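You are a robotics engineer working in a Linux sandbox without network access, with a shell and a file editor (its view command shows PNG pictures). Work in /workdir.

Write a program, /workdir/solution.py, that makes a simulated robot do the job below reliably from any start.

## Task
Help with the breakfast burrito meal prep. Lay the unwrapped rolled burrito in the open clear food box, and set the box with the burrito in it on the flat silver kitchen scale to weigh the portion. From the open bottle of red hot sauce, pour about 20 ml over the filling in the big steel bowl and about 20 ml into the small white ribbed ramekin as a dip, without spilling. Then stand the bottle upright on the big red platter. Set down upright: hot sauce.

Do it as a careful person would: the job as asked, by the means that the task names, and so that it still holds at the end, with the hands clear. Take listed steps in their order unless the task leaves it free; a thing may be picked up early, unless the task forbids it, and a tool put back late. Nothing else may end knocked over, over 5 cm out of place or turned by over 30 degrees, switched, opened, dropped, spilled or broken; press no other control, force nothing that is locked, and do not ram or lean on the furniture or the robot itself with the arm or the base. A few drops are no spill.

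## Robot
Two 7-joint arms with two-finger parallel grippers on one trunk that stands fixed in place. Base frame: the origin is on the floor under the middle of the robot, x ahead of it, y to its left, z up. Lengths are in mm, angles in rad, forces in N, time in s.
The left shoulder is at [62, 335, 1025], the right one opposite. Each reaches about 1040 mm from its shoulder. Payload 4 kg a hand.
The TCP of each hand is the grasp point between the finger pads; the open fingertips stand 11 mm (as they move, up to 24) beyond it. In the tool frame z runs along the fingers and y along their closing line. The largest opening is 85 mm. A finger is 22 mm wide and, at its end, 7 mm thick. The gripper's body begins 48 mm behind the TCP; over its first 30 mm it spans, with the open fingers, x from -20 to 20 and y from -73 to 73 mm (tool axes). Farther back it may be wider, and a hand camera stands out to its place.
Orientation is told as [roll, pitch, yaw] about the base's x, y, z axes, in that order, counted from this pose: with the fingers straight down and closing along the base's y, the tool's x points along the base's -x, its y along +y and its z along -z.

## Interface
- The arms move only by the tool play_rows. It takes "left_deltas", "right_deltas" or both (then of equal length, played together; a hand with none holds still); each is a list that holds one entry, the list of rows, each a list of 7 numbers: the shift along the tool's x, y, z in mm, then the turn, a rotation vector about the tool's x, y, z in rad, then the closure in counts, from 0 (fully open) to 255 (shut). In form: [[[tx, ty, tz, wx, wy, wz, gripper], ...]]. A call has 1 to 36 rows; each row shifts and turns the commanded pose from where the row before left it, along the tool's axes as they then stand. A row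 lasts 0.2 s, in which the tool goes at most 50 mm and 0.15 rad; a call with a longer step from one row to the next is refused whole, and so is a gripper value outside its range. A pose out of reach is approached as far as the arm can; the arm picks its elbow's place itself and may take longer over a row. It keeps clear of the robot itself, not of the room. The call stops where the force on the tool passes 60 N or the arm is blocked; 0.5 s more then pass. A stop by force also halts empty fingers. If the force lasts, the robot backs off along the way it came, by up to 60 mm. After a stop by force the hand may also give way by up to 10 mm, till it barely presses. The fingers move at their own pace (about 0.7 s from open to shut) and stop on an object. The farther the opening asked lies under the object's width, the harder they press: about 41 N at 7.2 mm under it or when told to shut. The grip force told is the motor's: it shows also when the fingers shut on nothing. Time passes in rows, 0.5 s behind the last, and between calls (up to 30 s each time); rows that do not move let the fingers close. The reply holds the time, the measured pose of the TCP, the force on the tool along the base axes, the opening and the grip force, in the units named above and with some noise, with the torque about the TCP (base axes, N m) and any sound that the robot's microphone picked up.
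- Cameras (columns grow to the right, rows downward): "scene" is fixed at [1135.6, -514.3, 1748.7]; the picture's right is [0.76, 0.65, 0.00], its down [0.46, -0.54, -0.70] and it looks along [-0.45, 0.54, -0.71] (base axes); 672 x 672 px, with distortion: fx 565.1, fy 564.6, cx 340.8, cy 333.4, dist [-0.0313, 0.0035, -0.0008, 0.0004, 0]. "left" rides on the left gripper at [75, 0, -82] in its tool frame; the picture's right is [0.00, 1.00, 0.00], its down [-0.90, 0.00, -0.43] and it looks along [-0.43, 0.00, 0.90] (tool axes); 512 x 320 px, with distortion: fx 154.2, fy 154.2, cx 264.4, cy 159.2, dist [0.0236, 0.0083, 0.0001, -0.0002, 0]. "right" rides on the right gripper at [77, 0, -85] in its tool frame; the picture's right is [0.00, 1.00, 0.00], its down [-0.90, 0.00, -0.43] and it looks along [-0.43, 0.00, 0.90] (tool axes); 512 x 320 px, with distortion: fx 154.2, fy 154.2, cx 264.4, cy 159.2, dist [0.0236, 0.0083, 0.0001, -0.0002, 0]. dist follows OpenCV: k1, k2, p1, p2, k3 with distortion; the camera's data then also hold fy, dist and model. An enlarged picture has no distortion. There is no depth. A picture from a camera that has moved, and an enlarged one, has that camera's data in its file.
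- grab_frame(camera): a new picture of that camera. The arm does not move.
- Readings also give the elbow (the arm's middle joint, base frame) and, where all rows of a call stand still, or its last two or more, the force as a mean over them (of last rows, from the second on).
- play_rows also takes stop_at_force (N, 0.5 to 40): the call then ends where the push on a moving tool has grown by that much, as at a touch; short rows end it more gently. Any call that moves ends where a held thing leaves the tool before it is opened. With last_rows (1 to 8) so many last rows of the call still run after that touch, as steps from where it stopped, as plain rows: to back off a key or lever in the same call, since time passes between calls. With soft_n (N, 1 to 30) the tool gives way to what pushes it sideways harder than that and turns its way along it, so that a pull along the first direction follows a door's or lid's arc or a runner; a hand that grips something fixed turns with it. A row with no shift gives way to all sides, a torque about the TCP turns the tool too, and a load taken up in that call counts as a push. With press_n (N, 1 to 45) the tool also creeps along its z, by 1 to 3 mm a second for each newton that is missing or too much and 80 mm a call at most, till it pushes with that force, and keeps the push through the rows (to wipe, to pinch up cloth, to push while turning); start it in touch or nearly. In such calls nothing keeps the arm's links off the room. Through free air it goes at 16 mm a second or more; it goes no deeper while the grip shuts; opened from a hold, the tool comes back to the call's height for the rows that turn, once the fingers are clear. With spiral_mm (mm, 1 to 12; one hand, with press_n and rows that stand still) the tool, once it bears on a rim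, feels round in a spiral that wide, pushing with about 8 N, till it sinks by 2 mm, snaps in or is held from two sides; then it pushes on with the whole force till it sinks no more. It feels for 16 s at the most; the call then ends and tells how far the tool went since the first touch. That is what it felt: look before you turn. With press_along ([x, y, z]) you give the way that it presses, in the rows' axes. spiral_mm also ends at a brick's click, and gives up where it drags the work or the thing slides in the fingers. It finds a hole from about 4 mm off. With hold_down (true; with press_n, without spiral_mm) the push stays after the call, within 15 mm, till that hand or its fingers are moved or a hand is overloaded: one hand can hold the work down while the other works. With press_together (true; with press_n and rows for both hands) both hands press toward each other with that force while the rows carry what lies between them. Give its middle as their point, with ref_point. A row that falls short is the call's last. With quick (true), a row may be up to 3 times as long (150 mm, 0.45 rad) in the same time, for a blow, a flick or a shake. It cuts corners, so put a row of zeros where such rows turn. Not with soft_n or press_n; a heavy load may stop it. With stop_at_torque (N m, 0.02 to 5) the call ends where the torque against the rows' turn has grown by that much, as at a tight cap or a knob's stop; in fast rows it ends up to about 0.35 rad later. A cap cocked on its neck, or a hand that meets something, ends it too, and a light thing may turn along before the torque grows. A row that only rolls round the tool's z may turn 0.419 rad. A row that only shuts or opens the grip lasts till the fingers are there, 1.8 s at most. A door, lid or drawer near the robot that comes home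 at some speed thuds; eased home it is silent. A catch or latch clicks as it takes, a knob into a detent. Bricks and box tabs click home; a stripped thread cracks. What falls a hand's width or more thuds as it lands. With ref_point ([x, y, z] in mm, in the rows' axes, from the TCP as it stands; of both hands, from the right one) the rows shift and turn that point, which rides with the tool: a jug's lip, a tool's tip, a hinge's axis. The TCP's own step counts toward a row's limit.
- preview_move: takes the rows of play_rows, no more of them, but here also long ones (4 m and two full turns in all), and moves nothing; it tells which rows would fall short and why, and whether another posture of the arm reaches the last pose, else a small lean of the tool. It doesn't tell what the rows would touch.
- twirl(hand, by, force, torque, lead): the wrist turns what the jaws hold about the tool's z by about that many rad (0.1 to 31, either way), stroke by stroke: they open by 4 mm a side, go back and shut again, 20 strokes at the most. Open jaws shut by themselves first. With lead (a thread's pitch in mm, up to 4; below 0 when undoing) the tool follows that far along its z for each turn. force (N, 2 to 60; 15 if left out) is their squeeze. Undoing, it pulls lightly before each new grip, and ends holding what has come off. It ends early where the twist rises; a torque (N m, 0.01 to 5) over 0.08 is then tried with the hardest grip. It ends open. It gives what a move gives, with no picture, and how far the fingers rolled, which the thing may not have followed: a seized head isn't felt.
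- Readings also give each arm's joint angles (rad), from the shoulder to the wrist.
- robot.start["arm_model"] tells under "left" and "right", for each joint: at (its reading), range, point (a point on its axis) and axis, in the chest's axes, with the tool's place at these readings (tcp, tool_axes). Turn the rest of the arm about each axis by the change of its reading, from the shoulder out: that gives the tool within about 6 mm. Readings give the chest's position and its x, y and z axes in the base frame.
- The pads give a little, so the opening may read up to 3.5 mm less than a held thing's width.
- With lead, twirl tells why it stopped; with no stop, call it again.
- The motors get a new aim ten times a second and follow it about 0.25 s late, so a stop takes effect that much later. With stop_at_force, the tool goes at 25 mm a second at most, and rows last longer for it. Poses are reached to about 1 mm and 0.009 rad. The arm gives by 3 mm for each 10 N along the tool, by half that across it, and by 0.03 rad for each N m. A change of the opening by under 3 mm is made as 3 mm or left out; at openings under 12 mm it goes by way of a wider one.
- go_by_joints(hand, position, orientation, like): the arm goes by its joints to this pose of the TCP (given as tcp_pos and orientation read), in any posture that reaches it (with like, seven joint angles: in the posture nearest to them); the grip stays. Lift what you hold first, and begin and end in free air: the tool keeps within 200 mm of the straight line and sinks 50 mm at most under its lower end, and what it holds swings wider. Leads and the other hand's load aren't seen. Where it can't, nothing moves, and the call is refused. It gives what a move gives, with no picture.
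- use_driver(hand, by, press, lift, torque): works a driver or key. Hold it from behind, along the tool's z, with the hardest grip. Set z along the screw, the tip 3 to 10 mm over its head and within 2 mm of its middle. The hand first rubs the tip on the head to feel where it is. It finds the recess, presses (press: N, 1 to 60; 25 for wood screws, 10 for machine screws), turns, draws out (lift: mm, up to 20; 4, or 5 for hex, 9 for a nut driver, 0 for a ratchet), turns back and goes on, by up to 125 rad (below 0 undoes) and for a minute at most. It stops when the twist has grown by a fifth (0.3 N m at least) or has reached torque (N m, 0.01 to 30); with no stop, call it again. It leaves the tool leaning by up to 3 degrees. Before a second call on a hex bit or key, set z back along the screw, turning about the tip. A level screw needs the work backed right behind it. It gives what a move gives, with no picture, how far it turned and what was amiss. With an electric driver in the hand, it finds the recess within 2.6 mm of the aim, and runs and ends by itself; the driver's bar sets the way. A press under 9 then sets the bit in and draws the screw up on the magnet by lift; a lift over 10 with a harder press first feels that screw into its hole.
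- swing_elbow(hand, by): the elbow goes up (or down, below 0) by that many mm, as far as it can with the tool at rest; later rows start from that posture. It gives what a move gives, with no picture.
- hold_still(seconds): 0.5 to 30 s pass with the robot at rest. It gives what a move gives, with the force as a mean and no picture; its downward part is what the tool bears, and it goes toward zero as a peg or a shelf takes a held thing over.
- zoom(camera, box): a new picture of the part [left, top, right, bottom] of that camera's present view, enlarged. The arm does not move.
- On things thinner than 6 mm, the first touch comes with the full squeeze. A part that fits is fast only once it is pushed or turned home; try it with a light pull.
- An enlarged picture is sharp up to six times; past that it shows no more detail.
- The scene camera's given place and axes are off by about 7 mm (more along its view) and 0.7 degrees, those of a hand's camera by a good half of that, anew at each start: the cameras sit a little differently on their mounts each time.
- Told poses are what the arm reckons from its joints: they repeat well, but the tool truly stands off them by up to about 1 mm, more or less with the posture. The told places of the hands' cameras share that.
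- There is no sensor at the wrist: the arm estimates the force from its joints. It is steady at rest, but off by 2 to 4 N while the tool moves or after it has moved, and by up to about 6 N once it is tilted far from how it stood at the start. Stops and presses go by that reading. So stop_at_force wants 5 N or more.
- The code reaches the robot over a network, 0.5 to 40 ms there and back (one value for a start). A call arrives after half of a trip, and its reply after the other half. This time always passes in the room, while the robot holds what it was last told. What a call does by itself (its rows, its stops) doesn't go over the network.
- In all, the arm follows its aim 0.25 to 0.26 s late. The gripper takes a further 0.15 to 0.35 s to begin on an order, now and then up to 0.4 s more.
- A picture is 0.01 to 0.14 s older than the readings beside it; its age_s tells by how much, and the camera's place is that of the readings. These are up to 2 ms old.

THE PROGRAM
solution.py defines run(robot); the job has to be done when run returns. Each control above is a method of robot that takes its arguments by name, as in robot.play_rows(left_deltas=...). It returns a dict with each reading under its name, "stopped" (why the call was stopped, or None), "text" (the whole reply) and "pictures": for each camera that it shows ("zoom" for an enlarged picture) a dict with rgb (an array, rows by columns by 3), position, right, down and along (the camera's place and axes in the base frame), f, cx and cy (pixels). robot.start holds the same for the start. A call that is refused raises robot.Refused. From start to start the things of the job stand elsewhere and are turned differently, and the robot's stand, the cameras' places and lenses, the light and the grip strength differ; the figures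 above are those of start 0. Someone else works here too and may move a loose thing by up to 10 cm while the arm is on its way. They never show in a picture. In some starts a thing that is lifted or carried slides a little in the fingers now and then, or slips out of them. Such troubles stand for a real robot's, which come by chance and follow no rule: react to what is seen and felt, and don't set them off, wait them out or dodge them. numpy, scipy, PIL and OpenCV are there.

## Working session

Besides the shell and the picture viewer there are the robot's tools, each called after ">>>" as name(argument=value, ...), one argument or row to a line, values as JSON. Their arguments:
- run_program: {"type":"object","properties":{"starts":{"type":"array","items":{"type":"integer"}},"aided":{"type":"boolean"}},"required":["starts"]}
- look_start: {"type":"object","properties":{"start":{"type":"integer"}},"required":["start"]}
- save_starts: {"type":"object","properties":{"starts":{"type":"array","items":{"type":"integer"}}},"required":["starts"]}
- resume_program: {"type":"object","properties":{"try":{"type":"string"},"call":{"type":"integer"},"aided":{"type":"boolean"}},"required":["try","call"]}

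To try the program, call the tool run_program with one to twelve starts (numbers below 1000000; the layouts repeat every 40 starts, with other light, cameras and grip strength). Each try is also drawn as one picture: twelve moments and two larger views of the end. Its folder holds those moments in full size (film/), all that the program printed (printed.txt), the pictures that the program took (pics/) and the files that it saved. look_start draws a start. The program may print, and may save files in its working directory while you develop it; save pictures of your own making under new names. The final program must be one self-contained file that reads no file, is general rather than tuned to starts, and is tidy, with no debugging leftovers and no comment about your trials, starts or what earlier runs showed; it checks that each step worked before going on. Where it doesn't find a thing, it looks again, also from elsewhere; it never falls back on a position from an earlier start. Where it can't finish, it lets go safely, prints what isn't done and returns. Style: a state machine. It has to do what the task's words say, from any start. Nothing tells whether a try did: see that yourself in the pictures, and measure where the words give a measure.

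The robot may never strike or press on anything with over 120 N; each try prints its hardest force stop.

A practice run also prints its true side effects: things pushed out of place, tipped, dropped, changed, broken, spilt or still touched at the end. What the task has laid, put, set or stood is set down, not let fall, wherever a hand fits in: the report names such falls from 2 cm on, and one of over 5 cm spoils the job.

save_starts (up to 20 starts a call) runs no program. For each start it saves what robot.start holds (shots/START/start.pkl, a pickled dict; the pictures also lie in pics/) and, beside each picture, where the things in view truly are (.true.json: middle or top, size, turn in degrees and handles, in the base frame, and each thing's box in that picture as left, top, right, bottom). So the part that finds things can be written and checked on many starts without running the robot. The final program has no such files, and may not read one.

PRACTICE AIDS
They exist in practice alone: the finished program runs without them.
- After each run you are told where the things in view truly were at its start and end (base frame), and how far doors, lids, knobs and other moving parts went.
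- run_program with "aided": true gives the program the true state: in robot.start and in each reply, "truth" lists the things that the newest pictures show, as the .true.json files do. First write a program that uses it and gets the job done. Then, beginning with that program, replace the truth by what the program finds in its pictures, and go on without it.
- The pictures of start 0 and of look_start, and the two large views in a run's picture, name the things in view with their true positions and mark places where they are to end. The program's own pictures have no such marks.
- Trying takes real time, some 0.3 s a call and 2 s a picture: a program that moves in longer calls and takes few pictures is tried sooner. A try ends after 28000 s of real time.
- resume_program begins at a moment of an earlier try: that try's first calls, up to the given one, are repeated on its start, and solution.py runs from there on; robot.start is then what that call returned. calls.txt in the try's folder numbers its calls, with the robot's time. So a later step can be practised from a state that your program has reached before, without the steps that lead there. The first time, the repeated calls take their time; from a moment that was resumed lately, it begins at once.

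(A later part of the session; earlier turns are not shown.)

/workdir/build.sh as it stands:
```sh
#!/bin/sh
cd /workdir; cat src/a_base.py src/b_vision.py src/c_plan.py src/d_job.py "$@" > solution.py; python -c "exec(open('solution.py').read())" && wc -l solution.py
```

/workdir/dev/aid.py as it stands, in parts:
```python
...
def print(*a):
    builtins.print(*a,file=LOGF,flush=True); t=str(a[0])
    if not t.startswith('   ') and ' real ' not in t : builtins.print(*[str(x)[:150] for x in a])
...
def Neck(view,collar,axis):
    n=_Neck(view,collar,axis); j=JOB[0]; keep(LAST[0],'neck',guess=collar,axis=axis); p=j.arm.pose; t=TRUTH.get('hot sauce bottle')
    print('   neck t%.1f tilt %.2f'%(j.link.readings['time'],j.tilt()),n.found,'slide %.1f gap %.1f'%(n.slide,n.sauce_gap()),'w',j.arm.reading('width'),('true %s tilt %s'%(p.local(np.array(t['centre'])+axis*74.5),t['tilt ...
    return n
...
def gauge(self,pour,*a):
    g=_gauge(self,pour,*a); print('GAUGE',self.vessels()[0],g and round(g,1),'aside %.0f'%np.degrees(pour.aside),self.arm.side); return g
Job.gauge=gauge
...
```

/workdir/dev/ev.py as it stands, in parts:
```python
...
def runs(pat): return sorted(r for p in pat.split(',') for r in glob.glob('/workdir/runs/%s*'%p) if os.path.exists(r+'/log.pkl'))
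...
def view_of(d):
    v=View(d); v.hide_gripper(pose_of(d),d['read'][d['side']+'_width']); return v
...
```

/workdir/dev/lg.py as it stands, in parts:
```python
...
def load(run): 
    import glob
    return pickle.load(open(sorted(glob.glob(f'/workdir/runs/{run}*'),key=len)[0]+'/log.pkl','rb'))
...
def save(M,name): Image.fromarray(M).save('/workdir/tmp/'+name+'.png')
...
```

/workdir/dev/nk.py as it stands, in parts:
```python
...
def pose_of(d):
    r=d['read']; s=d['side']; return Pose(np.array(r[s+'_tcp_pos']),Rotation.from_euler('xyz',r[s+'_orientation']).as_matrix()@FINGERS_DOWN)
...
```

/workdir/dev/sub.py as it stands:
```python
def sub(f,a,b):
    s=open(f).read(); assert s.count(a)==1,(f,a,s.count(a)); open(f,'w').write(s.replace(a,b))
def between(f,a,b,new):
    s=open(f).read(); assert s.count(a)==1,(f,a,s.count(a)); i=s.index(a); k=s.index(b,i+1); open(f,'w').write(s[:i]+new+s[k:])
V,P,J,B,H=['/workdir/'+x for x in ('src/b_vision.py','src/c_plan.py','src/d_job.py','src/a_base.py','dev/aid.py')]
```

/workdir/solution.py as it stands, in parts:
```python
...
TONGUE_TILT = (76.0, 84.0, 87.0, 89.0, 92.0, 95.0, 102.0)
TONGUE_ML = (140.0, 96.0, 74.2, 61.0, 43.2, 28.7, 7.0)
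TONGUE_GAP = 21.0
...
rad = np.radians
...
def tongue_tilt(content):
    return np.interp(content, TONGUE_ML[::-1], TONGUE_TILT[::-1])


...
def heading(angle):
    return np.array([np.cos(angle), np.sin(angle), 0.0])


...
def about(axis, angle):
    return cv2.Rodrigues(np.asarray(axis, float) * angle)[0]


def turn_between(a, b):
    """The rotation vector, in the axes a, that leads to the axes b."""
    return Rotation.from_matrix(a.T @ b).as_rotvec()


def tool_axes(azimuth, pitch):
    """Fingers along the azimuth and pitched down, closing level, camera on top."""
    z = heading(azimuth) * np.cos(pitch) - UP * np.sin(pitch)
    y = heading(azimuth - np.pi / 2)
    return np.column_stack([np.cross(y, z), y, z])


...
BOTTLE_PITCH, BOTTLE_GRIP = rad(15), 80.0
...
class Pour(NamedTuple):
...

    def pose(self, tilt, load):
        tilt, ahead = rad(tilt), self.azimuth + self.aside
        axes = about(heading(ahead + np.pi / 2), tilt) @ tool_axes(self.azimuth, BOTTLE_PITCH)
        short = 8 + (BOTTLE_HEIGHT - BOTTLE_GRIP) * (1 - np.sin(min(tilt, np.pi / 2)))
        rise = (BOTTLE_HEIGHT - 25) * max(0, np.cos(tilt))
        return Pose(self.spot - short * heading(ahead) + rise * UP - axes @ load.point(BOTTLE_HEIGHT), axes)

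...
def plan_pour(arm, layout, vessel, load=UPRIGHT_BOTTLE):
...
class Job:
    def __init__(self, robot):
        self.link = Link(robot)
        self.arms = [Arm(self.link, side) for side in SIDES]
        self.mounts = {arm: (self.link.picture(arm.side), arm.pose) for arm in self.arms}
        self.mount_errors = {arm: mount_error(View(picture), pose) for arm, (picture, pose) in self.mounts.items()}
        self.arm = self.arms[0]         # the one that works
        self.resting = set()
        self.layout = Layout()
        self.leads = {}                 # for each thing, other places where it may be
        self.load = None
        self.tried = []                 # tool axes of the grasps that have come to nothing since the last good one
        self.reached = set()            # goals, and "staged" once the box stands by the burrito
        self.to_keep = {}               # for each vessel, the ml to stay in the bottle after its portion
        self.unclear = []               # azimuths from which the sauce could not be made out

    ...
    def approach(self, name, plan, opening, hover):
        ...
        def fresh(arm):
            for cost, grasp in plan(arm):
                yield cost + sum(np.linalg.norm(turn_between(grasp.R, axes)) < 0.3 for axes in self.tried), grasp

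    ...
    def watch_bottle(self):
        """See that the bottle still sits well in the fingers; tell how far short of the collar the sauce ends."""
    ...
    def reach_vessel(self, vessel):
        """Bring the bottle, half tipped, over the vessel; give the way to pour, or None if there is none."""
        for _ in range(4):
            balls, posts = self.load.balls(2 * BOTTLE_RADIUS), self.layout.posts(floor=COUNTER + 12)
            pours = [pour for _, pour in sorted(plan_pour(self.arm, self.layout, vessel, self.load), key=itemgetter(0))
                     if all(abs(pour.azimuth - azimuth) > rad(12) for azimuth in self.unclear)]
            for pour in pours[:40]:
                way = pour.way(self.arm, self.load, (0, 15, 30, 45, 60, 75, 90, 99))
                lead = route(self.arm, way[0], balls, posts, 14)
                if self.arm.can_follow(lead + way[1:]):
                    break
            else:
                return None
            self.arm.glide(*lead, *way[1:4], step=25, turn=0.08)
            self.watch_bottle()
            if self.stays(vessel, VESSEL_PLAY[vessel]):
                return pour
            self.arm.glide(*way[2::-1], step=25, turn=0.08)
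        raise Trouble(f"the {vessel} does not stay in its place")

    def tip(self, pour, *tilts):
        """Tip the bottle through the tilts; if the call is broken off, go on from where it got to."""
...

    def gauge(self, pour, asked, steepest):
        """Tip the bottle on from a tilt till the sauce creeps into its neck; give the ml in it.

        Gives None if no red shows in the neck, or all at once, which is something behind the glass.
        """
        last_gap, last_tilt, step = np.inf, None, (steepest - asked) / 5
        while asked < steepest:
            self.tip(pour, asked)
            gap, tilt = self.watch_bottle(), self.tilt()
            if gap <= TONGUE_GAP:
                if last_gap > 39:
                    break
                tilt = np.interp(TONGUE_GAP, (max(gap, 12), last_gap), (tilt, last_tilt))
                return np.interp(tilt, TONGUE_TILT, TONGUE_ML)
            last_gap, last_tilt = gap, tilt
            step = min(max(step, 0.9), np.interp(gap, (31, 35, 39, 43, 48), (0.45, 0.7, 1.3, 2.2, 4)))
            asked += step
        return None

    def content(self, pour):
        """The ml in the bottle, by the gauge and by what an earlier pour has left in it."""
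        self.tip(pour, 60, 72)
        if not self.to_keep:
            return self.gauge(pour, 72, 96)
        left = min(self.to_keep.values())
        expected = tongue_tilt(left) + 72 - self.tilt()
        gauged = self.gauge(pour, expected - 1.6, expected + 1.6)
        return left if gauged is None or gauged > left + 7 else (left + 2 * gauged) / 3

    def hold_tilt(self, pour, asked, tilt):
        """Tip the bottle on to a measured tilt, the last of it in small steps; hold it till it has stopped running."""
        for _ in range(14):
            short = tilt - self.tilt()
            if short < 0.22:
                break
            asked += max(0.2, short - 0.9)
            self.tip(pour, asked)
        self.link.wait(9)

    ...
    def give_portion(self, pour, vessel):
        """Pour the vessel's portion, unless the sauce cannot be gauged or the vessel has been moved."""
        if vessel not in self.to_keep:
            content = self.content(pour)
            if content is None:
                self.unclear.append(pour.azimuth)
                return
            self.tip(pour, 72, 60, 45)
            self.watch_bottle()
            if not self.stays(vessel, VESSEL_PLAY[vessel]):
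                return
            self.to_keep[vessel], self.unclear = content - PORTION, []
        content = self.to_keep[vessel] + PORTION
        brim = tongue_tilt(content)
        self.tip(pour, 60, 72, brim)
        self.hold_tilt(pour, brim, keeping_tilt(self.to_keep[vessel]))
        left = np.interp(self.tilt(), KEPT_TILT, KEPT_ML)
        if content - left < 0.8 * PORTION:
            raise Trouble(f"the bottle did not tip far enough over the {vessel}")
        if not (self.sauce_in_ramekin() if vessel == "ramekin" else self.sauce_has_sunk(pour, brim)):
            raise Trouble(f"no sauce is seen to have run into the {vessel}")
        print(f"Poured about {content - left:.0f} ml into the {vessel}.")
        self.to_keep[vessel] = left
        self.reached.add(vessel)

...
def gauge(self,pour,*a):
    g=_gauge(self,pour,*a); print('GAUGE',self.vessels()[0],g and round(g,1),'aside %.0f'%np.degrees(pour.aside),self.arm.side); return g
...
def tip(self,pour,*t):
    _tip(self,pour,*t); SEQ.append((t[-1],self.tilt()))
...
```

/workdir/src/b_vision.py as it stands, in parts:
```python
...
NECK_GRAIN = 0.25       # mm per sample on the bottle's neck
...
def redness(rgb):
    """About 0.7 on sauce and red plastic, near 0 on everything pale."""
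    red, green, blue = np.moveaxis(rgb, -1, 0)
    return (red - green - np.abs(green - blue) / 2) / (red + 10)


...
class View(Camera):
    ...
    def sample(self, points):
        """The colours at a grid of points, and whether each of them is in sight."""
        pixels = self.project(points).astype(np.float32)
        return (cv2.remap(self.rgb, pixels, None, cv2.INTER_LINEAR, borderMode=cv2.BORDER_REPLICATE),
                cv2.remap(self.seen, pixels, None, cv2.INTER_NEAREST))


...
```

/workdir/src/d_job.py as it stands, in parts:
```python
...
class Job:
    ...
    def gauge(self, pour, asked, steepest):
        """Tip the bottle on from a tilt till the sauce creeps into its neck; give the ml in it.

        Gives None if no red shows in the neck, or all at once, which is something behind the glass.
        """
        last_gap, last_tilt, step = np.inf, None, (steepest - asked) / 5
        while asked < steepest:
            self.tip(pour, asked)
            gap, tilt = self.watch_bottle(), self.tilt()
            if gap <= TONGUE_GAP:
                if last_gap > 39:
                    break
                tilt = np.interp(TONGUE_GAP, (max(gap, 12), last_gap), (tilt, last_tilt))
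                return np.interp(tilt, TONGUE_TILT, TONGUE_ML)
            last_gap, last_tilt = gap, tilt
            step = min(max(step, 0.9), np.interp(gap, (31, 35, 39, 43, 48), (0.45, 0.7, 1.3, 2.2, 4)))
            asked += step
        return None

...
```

View /workdir/tmp/m.png

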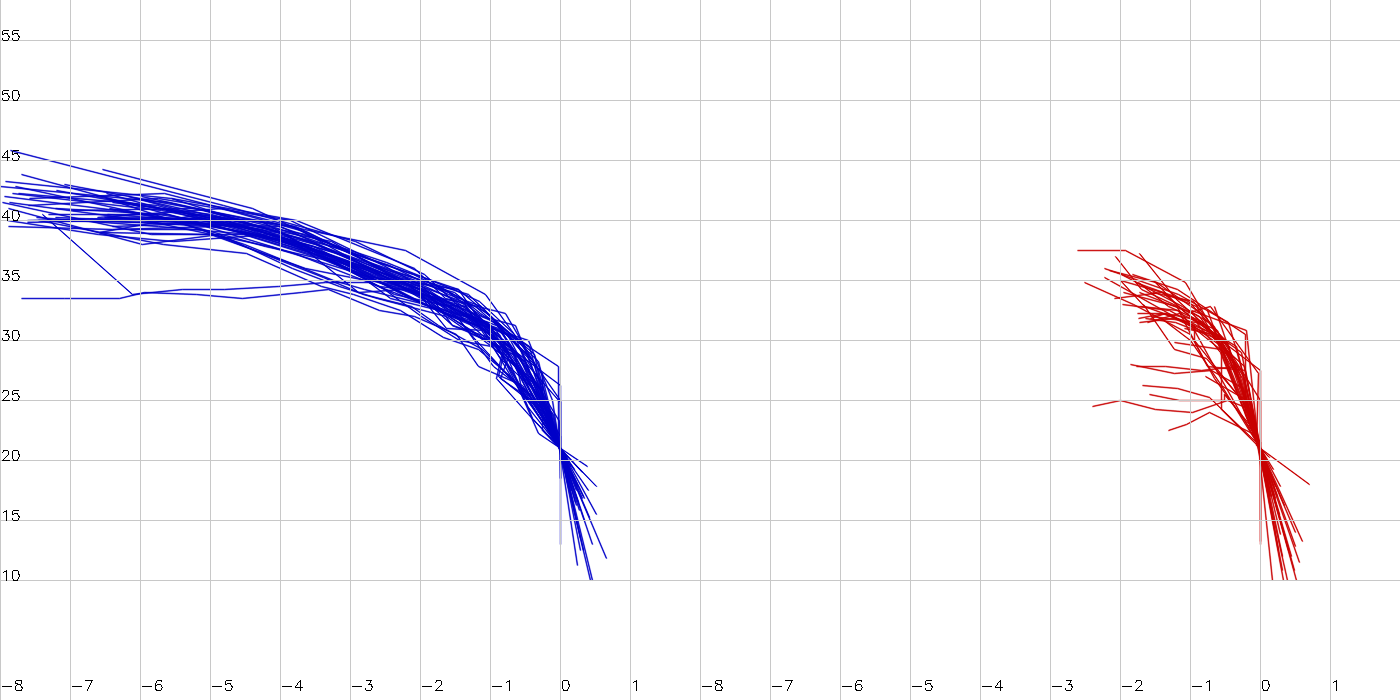

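```bash
cd /workdir/dev; cat ev.py; sed -n '/^class Camera/,/^def red_map/p' ../src/b_vision.py | head -150
```

```text
from nk import *
import common,glob,os,time
import cal
TN={'platter':'red platter','bowl':'steel mixing bowl','scale':'kitchen scale','ramekin':'ramekin','box':'food box','burrito':'rolled burrito','bottle':'hot sauce bottle'}
src=open('/workdir/dev/aid.py').read(); exec(src[src.index('def true_place'):src.index('def keep')])
def truth(d,n):
    global TRUTH
    TRUTH=d['truth']; return true_place('burrito' if n=='portion' else n)
def runs(pat): return sorted(r for p in pat.split(',') for r in glob.glob('/workdir/runs/%s*'%p) if os.path.exists(r+'/log.pkl'))
def entries(pat):
    for r in runs(pat):
        s=int(r.split('start')[1]); L=pickle.load(open(r+'/log.pkl','rb')); sh={}
        if s<40 and r<'/workdir/runs/016':
            st,_=common.load(s); sh={h:cal.mount_error(View(st['pictures'][h]),pose_of({'read':st,'side':h}))[0] for h in SIDES}
        for d in L:
            d['start']=s; d['run']=os.path.basename(r)
            if d['tag']!='survey' and sh: d['position0']=d['position']; d['position']=np.array(d['position'])+pose_of(d).R@sh[d['side']]
            yield d
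def view_of(d):
    v=View(d); v.hide_gripper(pose_of(d),d['read'][d['side']+'_width']); return v
if __name__=='__main__':
    E={}
    for d in entries(sys.argv[1]):
        if d['tag']!='sight' or d['name'] not in sys.argv[2].split(',') or d['load']: continue
        n=d['name']; t=truth(d,n); g=Place(at_height(t.p,d['guess'][0][2]),t.yaw); P=pose_of(d); o=[]
        for pos in ('position0','position'):
            sc,pl=fit(view_of({**d,'position':d[pos]}),n,g,25); e=pl.p-g.p; a=bearing(P.R[:,2]); o+=[*(e@about(UP,a))[:2]]
        if sc>.5: E.setdefault(n,[]).append(o+[sc])
    for n,A in E.items(): A=np.array(A); print(n,len(A),'mean',A.mean(0),'sd',A.std(0),'max',np.abs(A).max(0))
class Camera:
    """A camera's place and lens."""

    def __init__(self, picture, shift=None):
        self.lens = picture
        self.size = np.array(np.shape(picture["rgb"])[1::-1])
        self.position = np.array(picture["position"], float)
        self.axes = np.array([picture[key] for key in ("right", "down", "along")], float)
        if shift:
            before, after = shift
            self.position = after.at(before.local(self.position))
            self.axes = self.axes @ before.R @ after.R.T

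    def project(self, points):
        """The pixels of the points; those out of view come to lie outside the picture."""
        x, y, depth = np.moveaxis((points - self.position) @ self.axes.T, -1, 0)
        x, y = (np.clip(value / np.maximum(depth, 1e-3), -8, 8) for value in (x, y))
        if self.lens.get("dist") is not None:
            k1, k2, p1, p2, k3 = self.lens["dist"]
            r2 = np.minimum(x * x + y * y, 4)
            gain = 1 + k1 * r2 + k2 * r2 ** 2 + k3 * r2 ** 3
            x, y = (x * gain + 2 * p1 * x * y + p2 * (r2 + 2 * x * x),
                    y * gain + 2 * p2 * x * y + p1 * (r2 + 2 * y * y))
        f = self.lens["f"]
        return np.stack([self.lens["cx"] + f * x, self.lens["cy"] + self.lens.get("fy", f) * y], -1)

    def box_round(self, points):
        """The part of the picture that holds the points: left, top, right, bottom."""
        pixels = self.project(points)
        low = np.clip(pixels.min(axis=0), 0, self.size - 60)
        return [*low, *np.clip(pixels.max(axis=0), low + 60, self.size)]


class View(Camera):
    """A picture with its camera."""

    def __init__(self, picture):
        super().__init__(picture)
        self.rgb = np.asarray(picture["rgb"], np.float32)
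        self.seen = np.ones(self.rgb.shape[:2], np.float32)

    def hide(self, points):
        """Mark what lies behind the hull of the points as out of sight."""
        cv2.fillConvexPoly(self.seen, cv2.convexHull(self.project(points).astype(np.int32)), 0)

    def hide_gripper(self, pose, opening):
        inner = opening / 2 - 2
        parts = [[(13, inner, 25), (13, inner + 13, 25), (17, inner, -22), (17, inner + 24, -18)],
                 [(21, inner, -20), (21, inner + 26, -18), (21, 76, -48), (21, 76, -85), (21, 8, -75)],
                 [(22, 0, -50), (22, 45, -50), (40, 0, -85), (40, 45, -85)]]
        for part, side in product(parts, (1, -1)):
            self.hide(pose.at(np.vstack([np.array(part) * (face, side, 1) for face in (1, -1)])))

    def sample(self, points):
        """The colours at a grid of points, and whether each of them is in sight."""
        pixels = self.project(points).astype(np.float32)
        return (cv2.remap(self.rgb, pixels, None, cv2.INTER_LINEAR, borderMode=cv2.BORDER_REPLICATE),
                cv2.remap(self.seen, pixels, None, cv2.INTER_NEAREST))


class Grid(NamedTuple):
    """A level square of points, with x along the columns and y along the rows."""
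    centre: np.ndarray
    cells: int          # from the centre to the edge
    grain: float

    def points(self):
        x, y = np.meshgrid(*[np.arange(-self.cells, self.cells + 1) * self.grain] * 2)
        return self.centre + np.stack([x, y, 0 * x], -1)


class Flat(NamedTuple):
    """A cue at points on one level of a thing. At weight 1 it must be there, at -1 it must not."""
    cue: object
    weight: float
    height: float
    points: np.ndarray
    normals: np.ndarray = None

    def moved(self, x, y):
        return self._replace(points=self.points + (x, y, 0))

    def reach(self, grain):
        return int(np.linalg.norm(self.points, axis=1).max() / grain) + 2

    def stamps(self, yaw, grain):
        """Correlation kernels: one for the points, two more for an outline's direction."""
        cells, reach = (self.points @ about(UP, yaw).T)[:, :2] / grain, self.reach(grain)
        values = [np.ones(len(cells))]
        if self.normals is not None:
            doubled = 2 * (bearing(self.normals.T) + yaw)
            values += [np.cos(doubled), np.sin(doubled)]
        kernels = np.zeros((len(values), 2 * reach + 1, 2 * reach + 1), np.float32)
        corner = np.floor(cells).astype(int)
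        for offset, (kernel, value) in product(product((0, 1), repeat=2), zip(kernels, values)):
            column, row = (corner + offset + reach).T
            np.add.at(kernel, (row, column), value * np.prod(1 - np.abs(cells - corner - offset), axis=1))
        return kernels / len(cells)

    def shares(self, view, grid, yaws):
        """How much of the cue shows, for the thing at each yaw and each cell of the grid."""
        border, split = self.reach(grid.grain), 3 if grid.grain > 2 else 1
        size = 2 * (grid.cells + border) + 1
        plane = Grid(grid.centre + UP * self.height, size * split // 2, grid.grain / split)
        rgb, seen = view.sample(plane.points())
        cue = self.cue(rgb, plane.grain) * seen
        seen, *maps = (cv2.resize(part.astype(np.float32), (size, size), interpolation=cv2.INTER_AREA)
                       for part in ([seen, cue] if self.normals is None else [seen, cue.real, cue.imag]))
        for yaw in yaws:
            kernels = self.stamps(yaw, grid.grain)
            share = sum(cv2.filter2D(part, -1, kernel) for part, kernel in zip(maps, kernels[-len(maps):]))
            share /= np.maximum(LEAST_SEEN, cv2.filter2D(seen, -1, kernels[0]))
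            yield share[border:-border, border:-border]


class Facing(NamedTuple):
    """A cue along a curve on a round thing, told as: toward the camera, to the side, up."""
    cue: object
    weight: float
    curve: np.ndarray

    def shares(self, view, grid, yaws):
        feet = grid.points()
        toward = (view.position - feet) * (1, 1, 0)
        toward /= np.linalg.norm(toward, axis=-1, keepdims=True) + 1e-9
        axes = np.stack([toward, np.cross(UP, toward), 0 * toward + UP], -2)
        pixels = view.project(feet[:, :, None] + self.curve @ axes)
        column, row = np.moveaxis(np.clip(pixels + 1.5, 0, view.size + 1).astype(int), -1, 0)
        seen, values = (np.pad(part, 1)[row, column] for part in (view.seen, self.cue(view.rgb, 1.0)))
        if np.iscomplexobj(values):
            values = -(values * np.exp(-2j * bearing(np.gradient(pixels, axis=2).T).T)).real
        yield (values * seen).mean(axis=2) / np.maximum(LEAST_SEEN, seen.mean(axis=2))


def outline(weight, height, size, corner):
    return Flat(edge_map, weight, height, *oblong(size, corner, 1.0))


def circle(weight, height, radius):
    return outline(weight, height, (2 * radius, 2 * radius), radius)


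def patch(cue, weight, height, size, corner, depth=np.inf):
    """An oblong, or the band of that depth inside its edge."""
    insets = np.arange(0, min(depth, min(size) / 2 - 1), 1.5)
    rings = [oblong(np.array(size) - 2 * inset, max(corner - inset, 0.1), 1.5)[0] for inset in insets]
    return Flat(cue, weight, height, np.vstack(rings))


def disc(cue, weight, height, outer, inner=0):
```

```bash
cd /workdir/dev; cat nk.py | head -20; cat > lat.py <<'E'
from ev import *
import re
def lateral(n):
    offs=np.arange(-20,20.01,NECK_GRAIN); hs=np.arange(-1.5,1.6,.5)
    rgb,seen=n.view.sample(n.collar+hs[:,None,None]*n.axis+offs[:,None]*n.across)
    red=(redness(cv2.GaussianBlur(rgb,(0,0),1))>0.33).mean(0)
    return offs,red
rows=[]
for r in runs(sys.argv[1]):
    L=pickle.load(open(r+'/log.pkl','rb')); seg=[]; last=-99
    for d in L:
        if d['tag']!='neck': continue
        tilt=np.degrees(np.arccos(d['axis'][2])); t=d['truth'].get('hot sauce bottle')
        if tilt<70 or not t: continue
        n=Neck(view_of(d),d['guess'],d['axis'])
        offs,red=lateral(n)
        lo=offs[offs<0][np.argmax(np.cumsum(0.5-red[offs<0]))]; hi=offs[offs>0][np.argmax(np.cumsum(red[offs>0]-0.5))]
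        if d['read']['time']-last>12: seg.append([])
        last=d['read']['time']; P=pose_of(d)
        seg[-1].append((t['tilt']-tilt,(lo+hi)/2,hi-lo,np.sign(n.across@P.R[:,1]),n.slide))
    o=[]
    for s in seg:
        s=np.array(s)
        if len(s)>=4: o.append('side%+d off %+.2f lat %+.2f sd %.2f w %.1f sl %.1f'%(s[0,3],s[:,0].mean(),np.median(s[:,1]),s[:,1].std(),np.median(s[:,2]),np.median(s[:,4]))); rows.append((s[:,0].mean(),np.median(s[:,1]),np.median(s[:,2]),s[0,3],hash(r)%1000))
    print(os.path.basename(r),' | '.join(o))
A=np.array(rows); np.save('/workdir/tmp/lat.npy',A); print(np.polyfit(A[:,1],A[:,0],1),np.corrcoef(A[:,0],A[:,1])[0,1],A[:,0].std(),(A[:,0]-np.polyval(np.polyfit(A[:,1],A[:,0],1),A[:,1])).std())
E
cd ..; ./build.sh; cd dev; python lat.py 023,024,025,027,028,033
```

```text
import sys; sys.path.insert(0,'/workdir/dev')
from lg import *
exec(''.join(open('/workdir/src/'+f).read() for f in ('a_base.py','b_vision.py','c_plan.py','d_job.py')))
np.set_printoptions(precision=1,suppress=True,linewidth=200)
def pose_of(d):
    r=d['read']; s=d['side']; return Pose(np.array(r[s+'_tcp_pos']),Rotation.from_euler('xyz',r[s+'_orientation']).as_matrix()@FINGERS_DOWN)
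if __name__=='__main__':
    L=[d for d in load(sys.argv[1]) if d['tag']=='neck']; ims=[]; zs=[]
    for d in L:
        P=pose_of(d); v=View(d); c=find_collar(v,d['guess'],d['axis']); zs.append(np.nan if c is None else P.local(c)[2])
        red,_=red_beside(v,d['guess'],d['axis'],np.arange(15,-15,-.25),np.arange(-22,22,.25))
        a=np.cross(d['guess']-v.position,d['axis']); a/=np.linalg.norm(a)
        rgb,_=v.sample(d['guess']+np.arange(15,-15,-.25)[:,None,None]*d['axis']+np.arange(-22,22,.25)[:,None]*a)
        ims.append(np.vstack([rgb,np.dstack([red*255]*3)]))
    print(np.array(zs)); sel=eval('np.s_['+sys.argv[2]+']'); save(mont(ims[sel],8,None,['%.1f'%z for z in zs[sel]]),'m')
1569 solution.py
023_start23 side+1 off +0.13 lat -0.50 sd 0.19 w 27.0 sl -0.6 | side+1 off +0.12 lat -1.00 sd 0.11 w 26.8 sl -0.8
023_start30 side+1 off -0.08 lat -0.12 sd 0.21 w 27.8 sl -0.5 | side+1 off -0.11 lat -0.25 sd 0.10 w 27.5 sl -1.0
023_start31 side+1 off +0.28 lat +0.25 sd 0.48 w 27.5 sl -0.5
023_start32 side+1 off -0.44 lat +5.88 sd 0.06 w 12.2 sl -2.2
023_start33 side-1 off +0.27 lat +0.12 sd 0.24 w 29.2 sl 1.2 | side+1 off -0.30 lat -1.50 sd 0.14 w 29.5 sl -1.0
023_start34 side+1 off +0.01 lat -1.50 sd 0.22 w 26.5 sl -1.5 | side+1 off -0.01 lat -1.62 sd 0.09 w 26.5 sl -1.8
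023_start35 side+1 off -0.06 lat +6.50 sd 0.10 w 13.5 sl -1.5 | side+1 off -0.34 lat +6.50 sd 0.09 w 13.5 sl -1.5
023_start36 side+1 off -0.05 lat -1.12 sd 0.27 w 27.8 sl -0.8
023_start37 side+1 off +0.14 lat -0.88 sd 0.23 w 28.2 sl -2.0 | side+1 off +0.98 lat -1.44 sd 0.10 w 24.5 sl -1.8
023_start38 side+1 off -0.51 lat -2.12 sd 0.21 w 28.5 sl -1.4
023_start39 side-1 off +0.76 lat -0.62 sd 0.16 w 26.2 sl -1.8 | side+1 off +0.60 lat +3.12 sd 0.24 w 20.2 sl 0.2
023_start6 
024_start0 side-1 off +0.28 lat +1.25 sd 0.25 w 29.0 sl 1.5
024_start1 side+1 off +0.71 lat +2.12 sd 1.48 w 19.2 sl -1.4 | side+1 off +0.64 lat +5.50 sd 0.12 w 12.0 sl -1.5
024_start3 side+1 off -0.06 lat +6.69 sd 3.98 w 15.8 sl -2.5 | side+1 off +0.02 lat -0.75 sd 0.10 w 27.5 sl -2.8
024_start4 side+1 off +0.62 lat -0.12 sd 1.18 w 25.2 sl -2.2 | side+1 off +0.74 lat -1.25 sd 0.41 w 22.5 sl -2.5
024_start5 side+1 off -0.10 lat +0.38 sd 0.12 w 27.8 sl -0.5 | side-1 off -0.07 lat -2.12 sd 0.11 w 27.8 sl -1.5
024_start7 side+1 off -0.07 lat -2.00 sd 0.20 w 28.0 sl -1.0 | side+1 off +0.14 lat -2.12 sd 0.12 w 27.8 sl -1.0
025_start10 side+1 off +0.03 lat -1.75 sd 0.15 w 27.0 sl -1.0 | side+1 off +0.04 lat -1.88 sd 0.21 w 26.8 sl -1.0
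025_start11 side+1 off -0.33 lat -1.69 sd 0.12 w 27.5 sl -0.1 | side+1 off -0.28 lat -1.62 sd 0.10 w 27.5 sl 0.0
025_start12 side+1 off -0.08 lat -1.00 sd 0.19 w 27.0 sl -1.8 | side+1 off -0.12 lat -0.88 sd 0.17 w 27.2 sl -2.0
025_start13 side+1 off -0.03 lat +0.12 sd 0.12 w 27.0 sl -1.0 | side+1 off +0.05 lat +0.00 sd 0.17 w 27.0 sl -1.5
025_start16 side+1 off -0.46 lat +7.00 sd 0.49 w 14.5 sl -0.5 | side+1 off -0.50 lat +6.81 sd 0.09 w 14.1 sl -0.5
025_start17 side+1 off -0.26 lat -2.31 sd 0.24 w 27.2 sl 0.0 | side+1 off -0.48 lat -2.25 sd 3.32 w 27.0 sl -0.2
025_start18 side+1 off -0.31 lat +5.75 sd 0.09 w 12.0 sl -0.8
025_start19 side+1 off +0.05 lat -1.38 sd 0.22 w 27.0 sl -2.0
025_start2 side-1 off +0.02 lat +1.12 sd 0.33 w 27.5 sl 0.0 | side+1 off +0.12 lat -1.50 sd 0.17 w 25.0 sl -1.5
025_start6 side-1 off -0.22 lat +0.00 sd 0.00 w 0.5 sl -0.2
025_start8 side+1 off -0.02 lat -0.75 sd 0.70 w 27.8 sl -1.5 | side+1 off -0.22 lat -1.00 sd 0.16 w 27.5 sl -1.2
025_start9 side+1 off -0.21 lat -1.56 sd 0.19 w 27.2 sl -0.8 | side+1 off -0.26 lat -1.62 sd 0.13 w 27.2 sl -0.8
027_start2000 side-1 off +1.04 lat +0.50 sd 0.13 w 25.5 sl -0.8 | side+1 off +0.81 lat -2.38 sd 0.17 w 23.1 sl -2.8
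027_start2002 side-1 off -0.10 lat -2.81 sd 0.15 w 26.8 sl -1.5
027_start2006 side-1 off -0.00 lat +7.62 sd 2.73 w 16.0 sl -0.8 | side-1 off -0.24 lat +0.00 sd 3.00 w 0.5 sl -2.0
027_start2009 side+1 off -0.15 lat -1.31 sd 0.16 w 27.5 sl -1.8 | side+1 off -0.14 lat -1.12 sd 0.11 w 28.2 sl -0.9
027_start2013 side+1 off -0.15 lat -1.25 sd 0.18 w 28.5 sl -1.2 | side-1 off +0.10 lat -1.00 sd 0.13 w 27.5 sl -2.5
027_start2017 side+1 off -0.13 lat -1.38 sd 0.17 w 27.8 sl -1.2 | side+1 off -0.23 lat -1.38 sd 0.27 w 27.5 sl -1.2
027_start2022 
027_start2025 side+1 off -0.24 lat +5.62 sd 0.11 w 11.8 sl -1.0 | side+1 off +0.26 lat +0.00 sd 0.00 w 0.5 sl -1.5
028_start2022 side+1 off -0.15 lat +5.25 sd 0.13 w 11.0 sl 0.0 | side-1 off +0.23 lat +0.00 sd 0.00 w 0.5 sl -0.6
028_start2041 side+1 off +0.03 lat -1.38 sd 0.28 w 27.2 sl -0.5 | side+1 off +0.24 lat +5.75 sd 3.60 w 12.2 sl -0.5
028_start2047 side+1 off +0.13 lat -1.62 sd 0.22 w 27.2 sl -0.5 | side+1 off -0.05 lat -1.75 sd 0.11 w 27.0 sl -0.5
028_start2049 side+1 off +0.10 lat -0.12 sd 0.21 w 27.0 sl -1.2 | side+1 off -0.08 lat +0.00 sd 0.00 w 0.5 sl -1.0
028_start2053 side+1 off -0.15 lat -1.38 sd 0.13 w 27.8 sl -2.8 | side-1 off -0.01 lat +0.38 sd 0.20 w 27.0 sl -2.8
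028_start2057 side+1 off +0.05 lat -1.75 sd 0.17 w 27.5 sl -1.2 | side+1 off -0.02 lat -2.00 sd 0.11 w 27.5 sl -1.2
028_start2065 side+1 off -0.01 lat -1.75 sd 0.18 w 27.5 sl -1.8 | side+1 off -0.10 lat -1.75 sd 0.05 w 27.5 sl -2.2
028_start2080 side-1 off -0.04 lat +0.00 sd 0.14 w 27.8 sl 0.0 | side+1 off +0.40 lat -2.50 sd 0.16 w 26.8 sl -2.0
033_start11 side+1 off +0.24 lat -0.75 sd 0.19 w 28.0 sl -1.8 | side-1 off +0.88 lat +1.75 sd 0.24 w 25.5 sl -0.8 | side+1 off -0.60 lat -2.31 sd 0.16 w 27.2 sl -0.5
033_start20 side+1 off +0.21 lat +0.00 sd 0.20 w 27.5 sl -2.8 | side+1 off -0.41 lat -0.38 sd 0.23 w 28.0 sl 0.2
033_start28 side+1 off -0.10 lat -0.69 sd 0.84 w 27.0 sl -1.5 | side+1 off +0.32 lat -1.00 sd 0.12 w 26.5 sl -1.8 | side+1 off +0.37 lat -0.62 sd 0.19 w 26.8 sl -1.5 | side+1 off +0.34 lat -0.50 sd 0.05 w 28.0 sl -2.2
033_start3 side+1 off -0.12 lat +6.38 sd 3.06 w 13.5 sl -1.0
033_start36 side+1 off -0.01 lat -1.12 sd 0.19 w 27.5 sl -1.5
[-0.  0.] -0.07001504837635943 0.335979562484431 0.33515504689471043
```

```bash
cd /workdir/dev; python - <<'E'
from sub import *
sub(B,'''def tool_axes(azimuth, pitch):''','''def count_alike(axes, others, angle):
    """How many of the other axes lie within the angle of these."""
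    return sum(np.linalg.norm(turn_between(axes, other)) < angle for other in others)


def tool_axes(azimuth, pitch):''')
sub(J,'''                yield cost + sum(np.linalg.norm(turn_between(grasp.R, axes)) < 0.3 for axes in self.tried), grasp''','''                yield cost + count_alike(grasp.R, self.tried, 0.3), grasp''')
sub(P,'''    def pose(self, tilt, load):
        tilt, ahead = rad(tilt), self.azimuth + self.aside
        axes = about(heading(ahead + np.pi / 2), tilt) @ tool_axes(self.azimuth, BOTTLE_PITCH)
''','''    def axes(self, tilt):
        return about(heading(self.azimuth + self.aside + np.pi / 2), rad(tilt)) @ tool_axes(self.azimuth, BOTTLE_PITCH)

    def pose(self, tilt, load):
        axes, tilt, ahead = self.axes(tilt), rad(tilt), self.azimuth + self.aside
''')
sub(J,'''        self.unclear = []               # azimuths from which the sauce could not be made out''','''        self.unclear = []               # tool axes of the pours in which the sauce could not be made out''')
sub(J,'''            pours = [pour for _, pour in sorted(plan_pour(self.arm, self.layout, vessel, self.load), key=itemgetter(0))
                     if all(abs(pour.azimuth - azimuth) > rad(12) for azimuth in self.unclear)]
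            for pour in pours[:40]:
''','''            options = [(cost + 2 * count_alike(pour.axes(90), self.unclear, 0.4), pour)
                       for cost, pour in plan_pour(self.arm, self.layout, vessel, self.load)]
            for _, pour in sorted(options, key=itemgetter(0))[:40]:
''')
sub(J,'self.unclear.append(pour.azimuth)','self.unclear.append(pour.axes(90))')
between(J,'    def gauge(self, pour, asked, steepest):','    def hold_tilt','''    def gauge(self, pour, asked, steepest):
        """Tip the bottle on from a tilt till the sauce creeps into its neck; give the ml in it, if that is seen."""
        last_gap, last_tilt = np.inf, None
        while asked < steepest:
            self.tip(pour, asked)
            gap, tilt = self.watch_bottle(), self.tilt()
            hidden = gap > 52 and tilt > 79
            # Red that comes all at once is something behind the glass.
            sudden = last_gap > 30.5 and gap <= np.interp(last_gap, (30.5, 35), (TONGUE_GAP, 29))
            if hidden or sudden:
                break
            if gap <= TONGUE_GAP:
                tilt = np.interp(TONGUE_GAP, (max(gap, 12), last_gap), (tilt, last_tilt))
                return np.interp(tilt, TONGUE_TILT, TONGUE_ML)
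            asked += np.interp(min(gap, last_gap), (31, 35, 39, 43, 48), (0.45, 0.7, 1.3, 2.2, 4))
            last_gap, last_tilt = gap, tilt
        return None

    def content(self, pour):
        """The ml in the bottle, or None if it has to be gauged from elsewhere.

        What an earlier pour has left is only a guide, since the bottle may lean differently in the fingers by now.
        """
        self.tip(pour, 60, 72)
        if not self.to_keep:
            return self.gauge(pour, 72, 96)
        left = min(self.to_keep.values())
        expected = tongue_tilt(left) + 72 - self.tilt()
        gauged = self.gauge(pour, expected - 4.5, expected + 3.2)
        if gauged is None:
            return left if len(self.unclear) > 1 else None
        return gauged + np.clip((left - gauged) / 3, -1.5, 1.5)

''')
E
cat > chk.py <<'E'
import re,glob,numpy as np
n=0
for r in sorted(glob.glob('/workdir/runs/0[23]*/log.txt')):
    if int(r.split('/')[-2][:3])<22: continue
    s=[]
    for l in open(r):
        m=re.match(r'   neck t\S+ tilt (\S+) True slide \S+ gap (\S+)',l)
        if m and float(m[1])>60: s.append((float(m[1]),float(m[2])))
        if l.startswith('POUR t'): s=[]
        if l.startswith('GAUGE') and 'None' not in l:
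            last=np.inf; n+=1
            for k,(t,g) in enumerate(s):
                if g>50 and t>78: print('hid',r.split('/')[-2],l.split()[1],t,g)
                if last>30.5 and g<=np.interp(last,(30.5,35),(21,29)): print('sud',r.split('/')[-2],l.split()[1],k,t,last,g)
                last=g
print(n)
E
python chk.py; cd ..; ./build.sh; awk 'length>120' solution.py
```

```text
sud 022_start14 ramekin 0 87.18 inf 23.8
sud 022_start15 bowl 7 88.63 33.8 26.8
sud 022_start15 ramekin 3 93.09 31.5 21.2
sud 022_start20 ramekin 0 89.02 inf 26.8
sud 022_start21 ramekin 0 89.39 inf 25.2
sud 022_start22 ramekin 4 91.63 31.2 10.5
sud 023_start33 ramekin 3 92.34 34.8 26.8
sud 023_start38 ramekin 2 90.35 30.8 10.0
sud 024_start0 ramekin 1 90.71 32.8 23.0
sud 024_start3 ramekin 0 91.05 inf 28.0
sud 025_start11 ramekin 0 88.57 inf 26.2
sud 025_start12 ramekin 0 89.39 inf 27.8
sud 025_start13 ramekin 0 88.42 inf 22.5
sud 025_start16 ramekin 0 89.8 inf 25.5
sud 033_start20 ramekin 0 88.74 inf 24.5
sud 033_start3 ramekin 0 91.16 inf 27.0
112
1580 solution.py
```

```bash
cd /workdir/dev; python - <<'E'
from sub import *
sub(J,'''        last_gap, last_tilt = np.inf, None
''','''        last_gap, last_tilt, step = np.inf, None, (steepest - asked) / 5
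''')
sub(J,'''            asked += np.interp(min(gap, last_gap), (31, 35, 39, 43, 48), (0.45, 0.7, 1.3, 2.2, 4))
            last_gap, last_tilt = gap, tilt
''','''            last_gap, last_tilt = gap, tilt
            step = min(max(step, 0.9), np.interp(gap, (31, 35, 39, 43, 48), (0.45, 0.7, 1.3, 2.2, 4)))
            asked += step
''')
sub(H,"'aside %.0f'%np.degrees(pour.aside),self.arm.side)","'aside %.0f'%np.degrees(pour.aside),self.arm.side,'az %.0f z %.0f'%(np.degrees(pour.azimuth),pour.spot[2]))")
E
cd ..; ./build.sh dev/aid.py dev/w.py
```

```text
1730 solution.py
```

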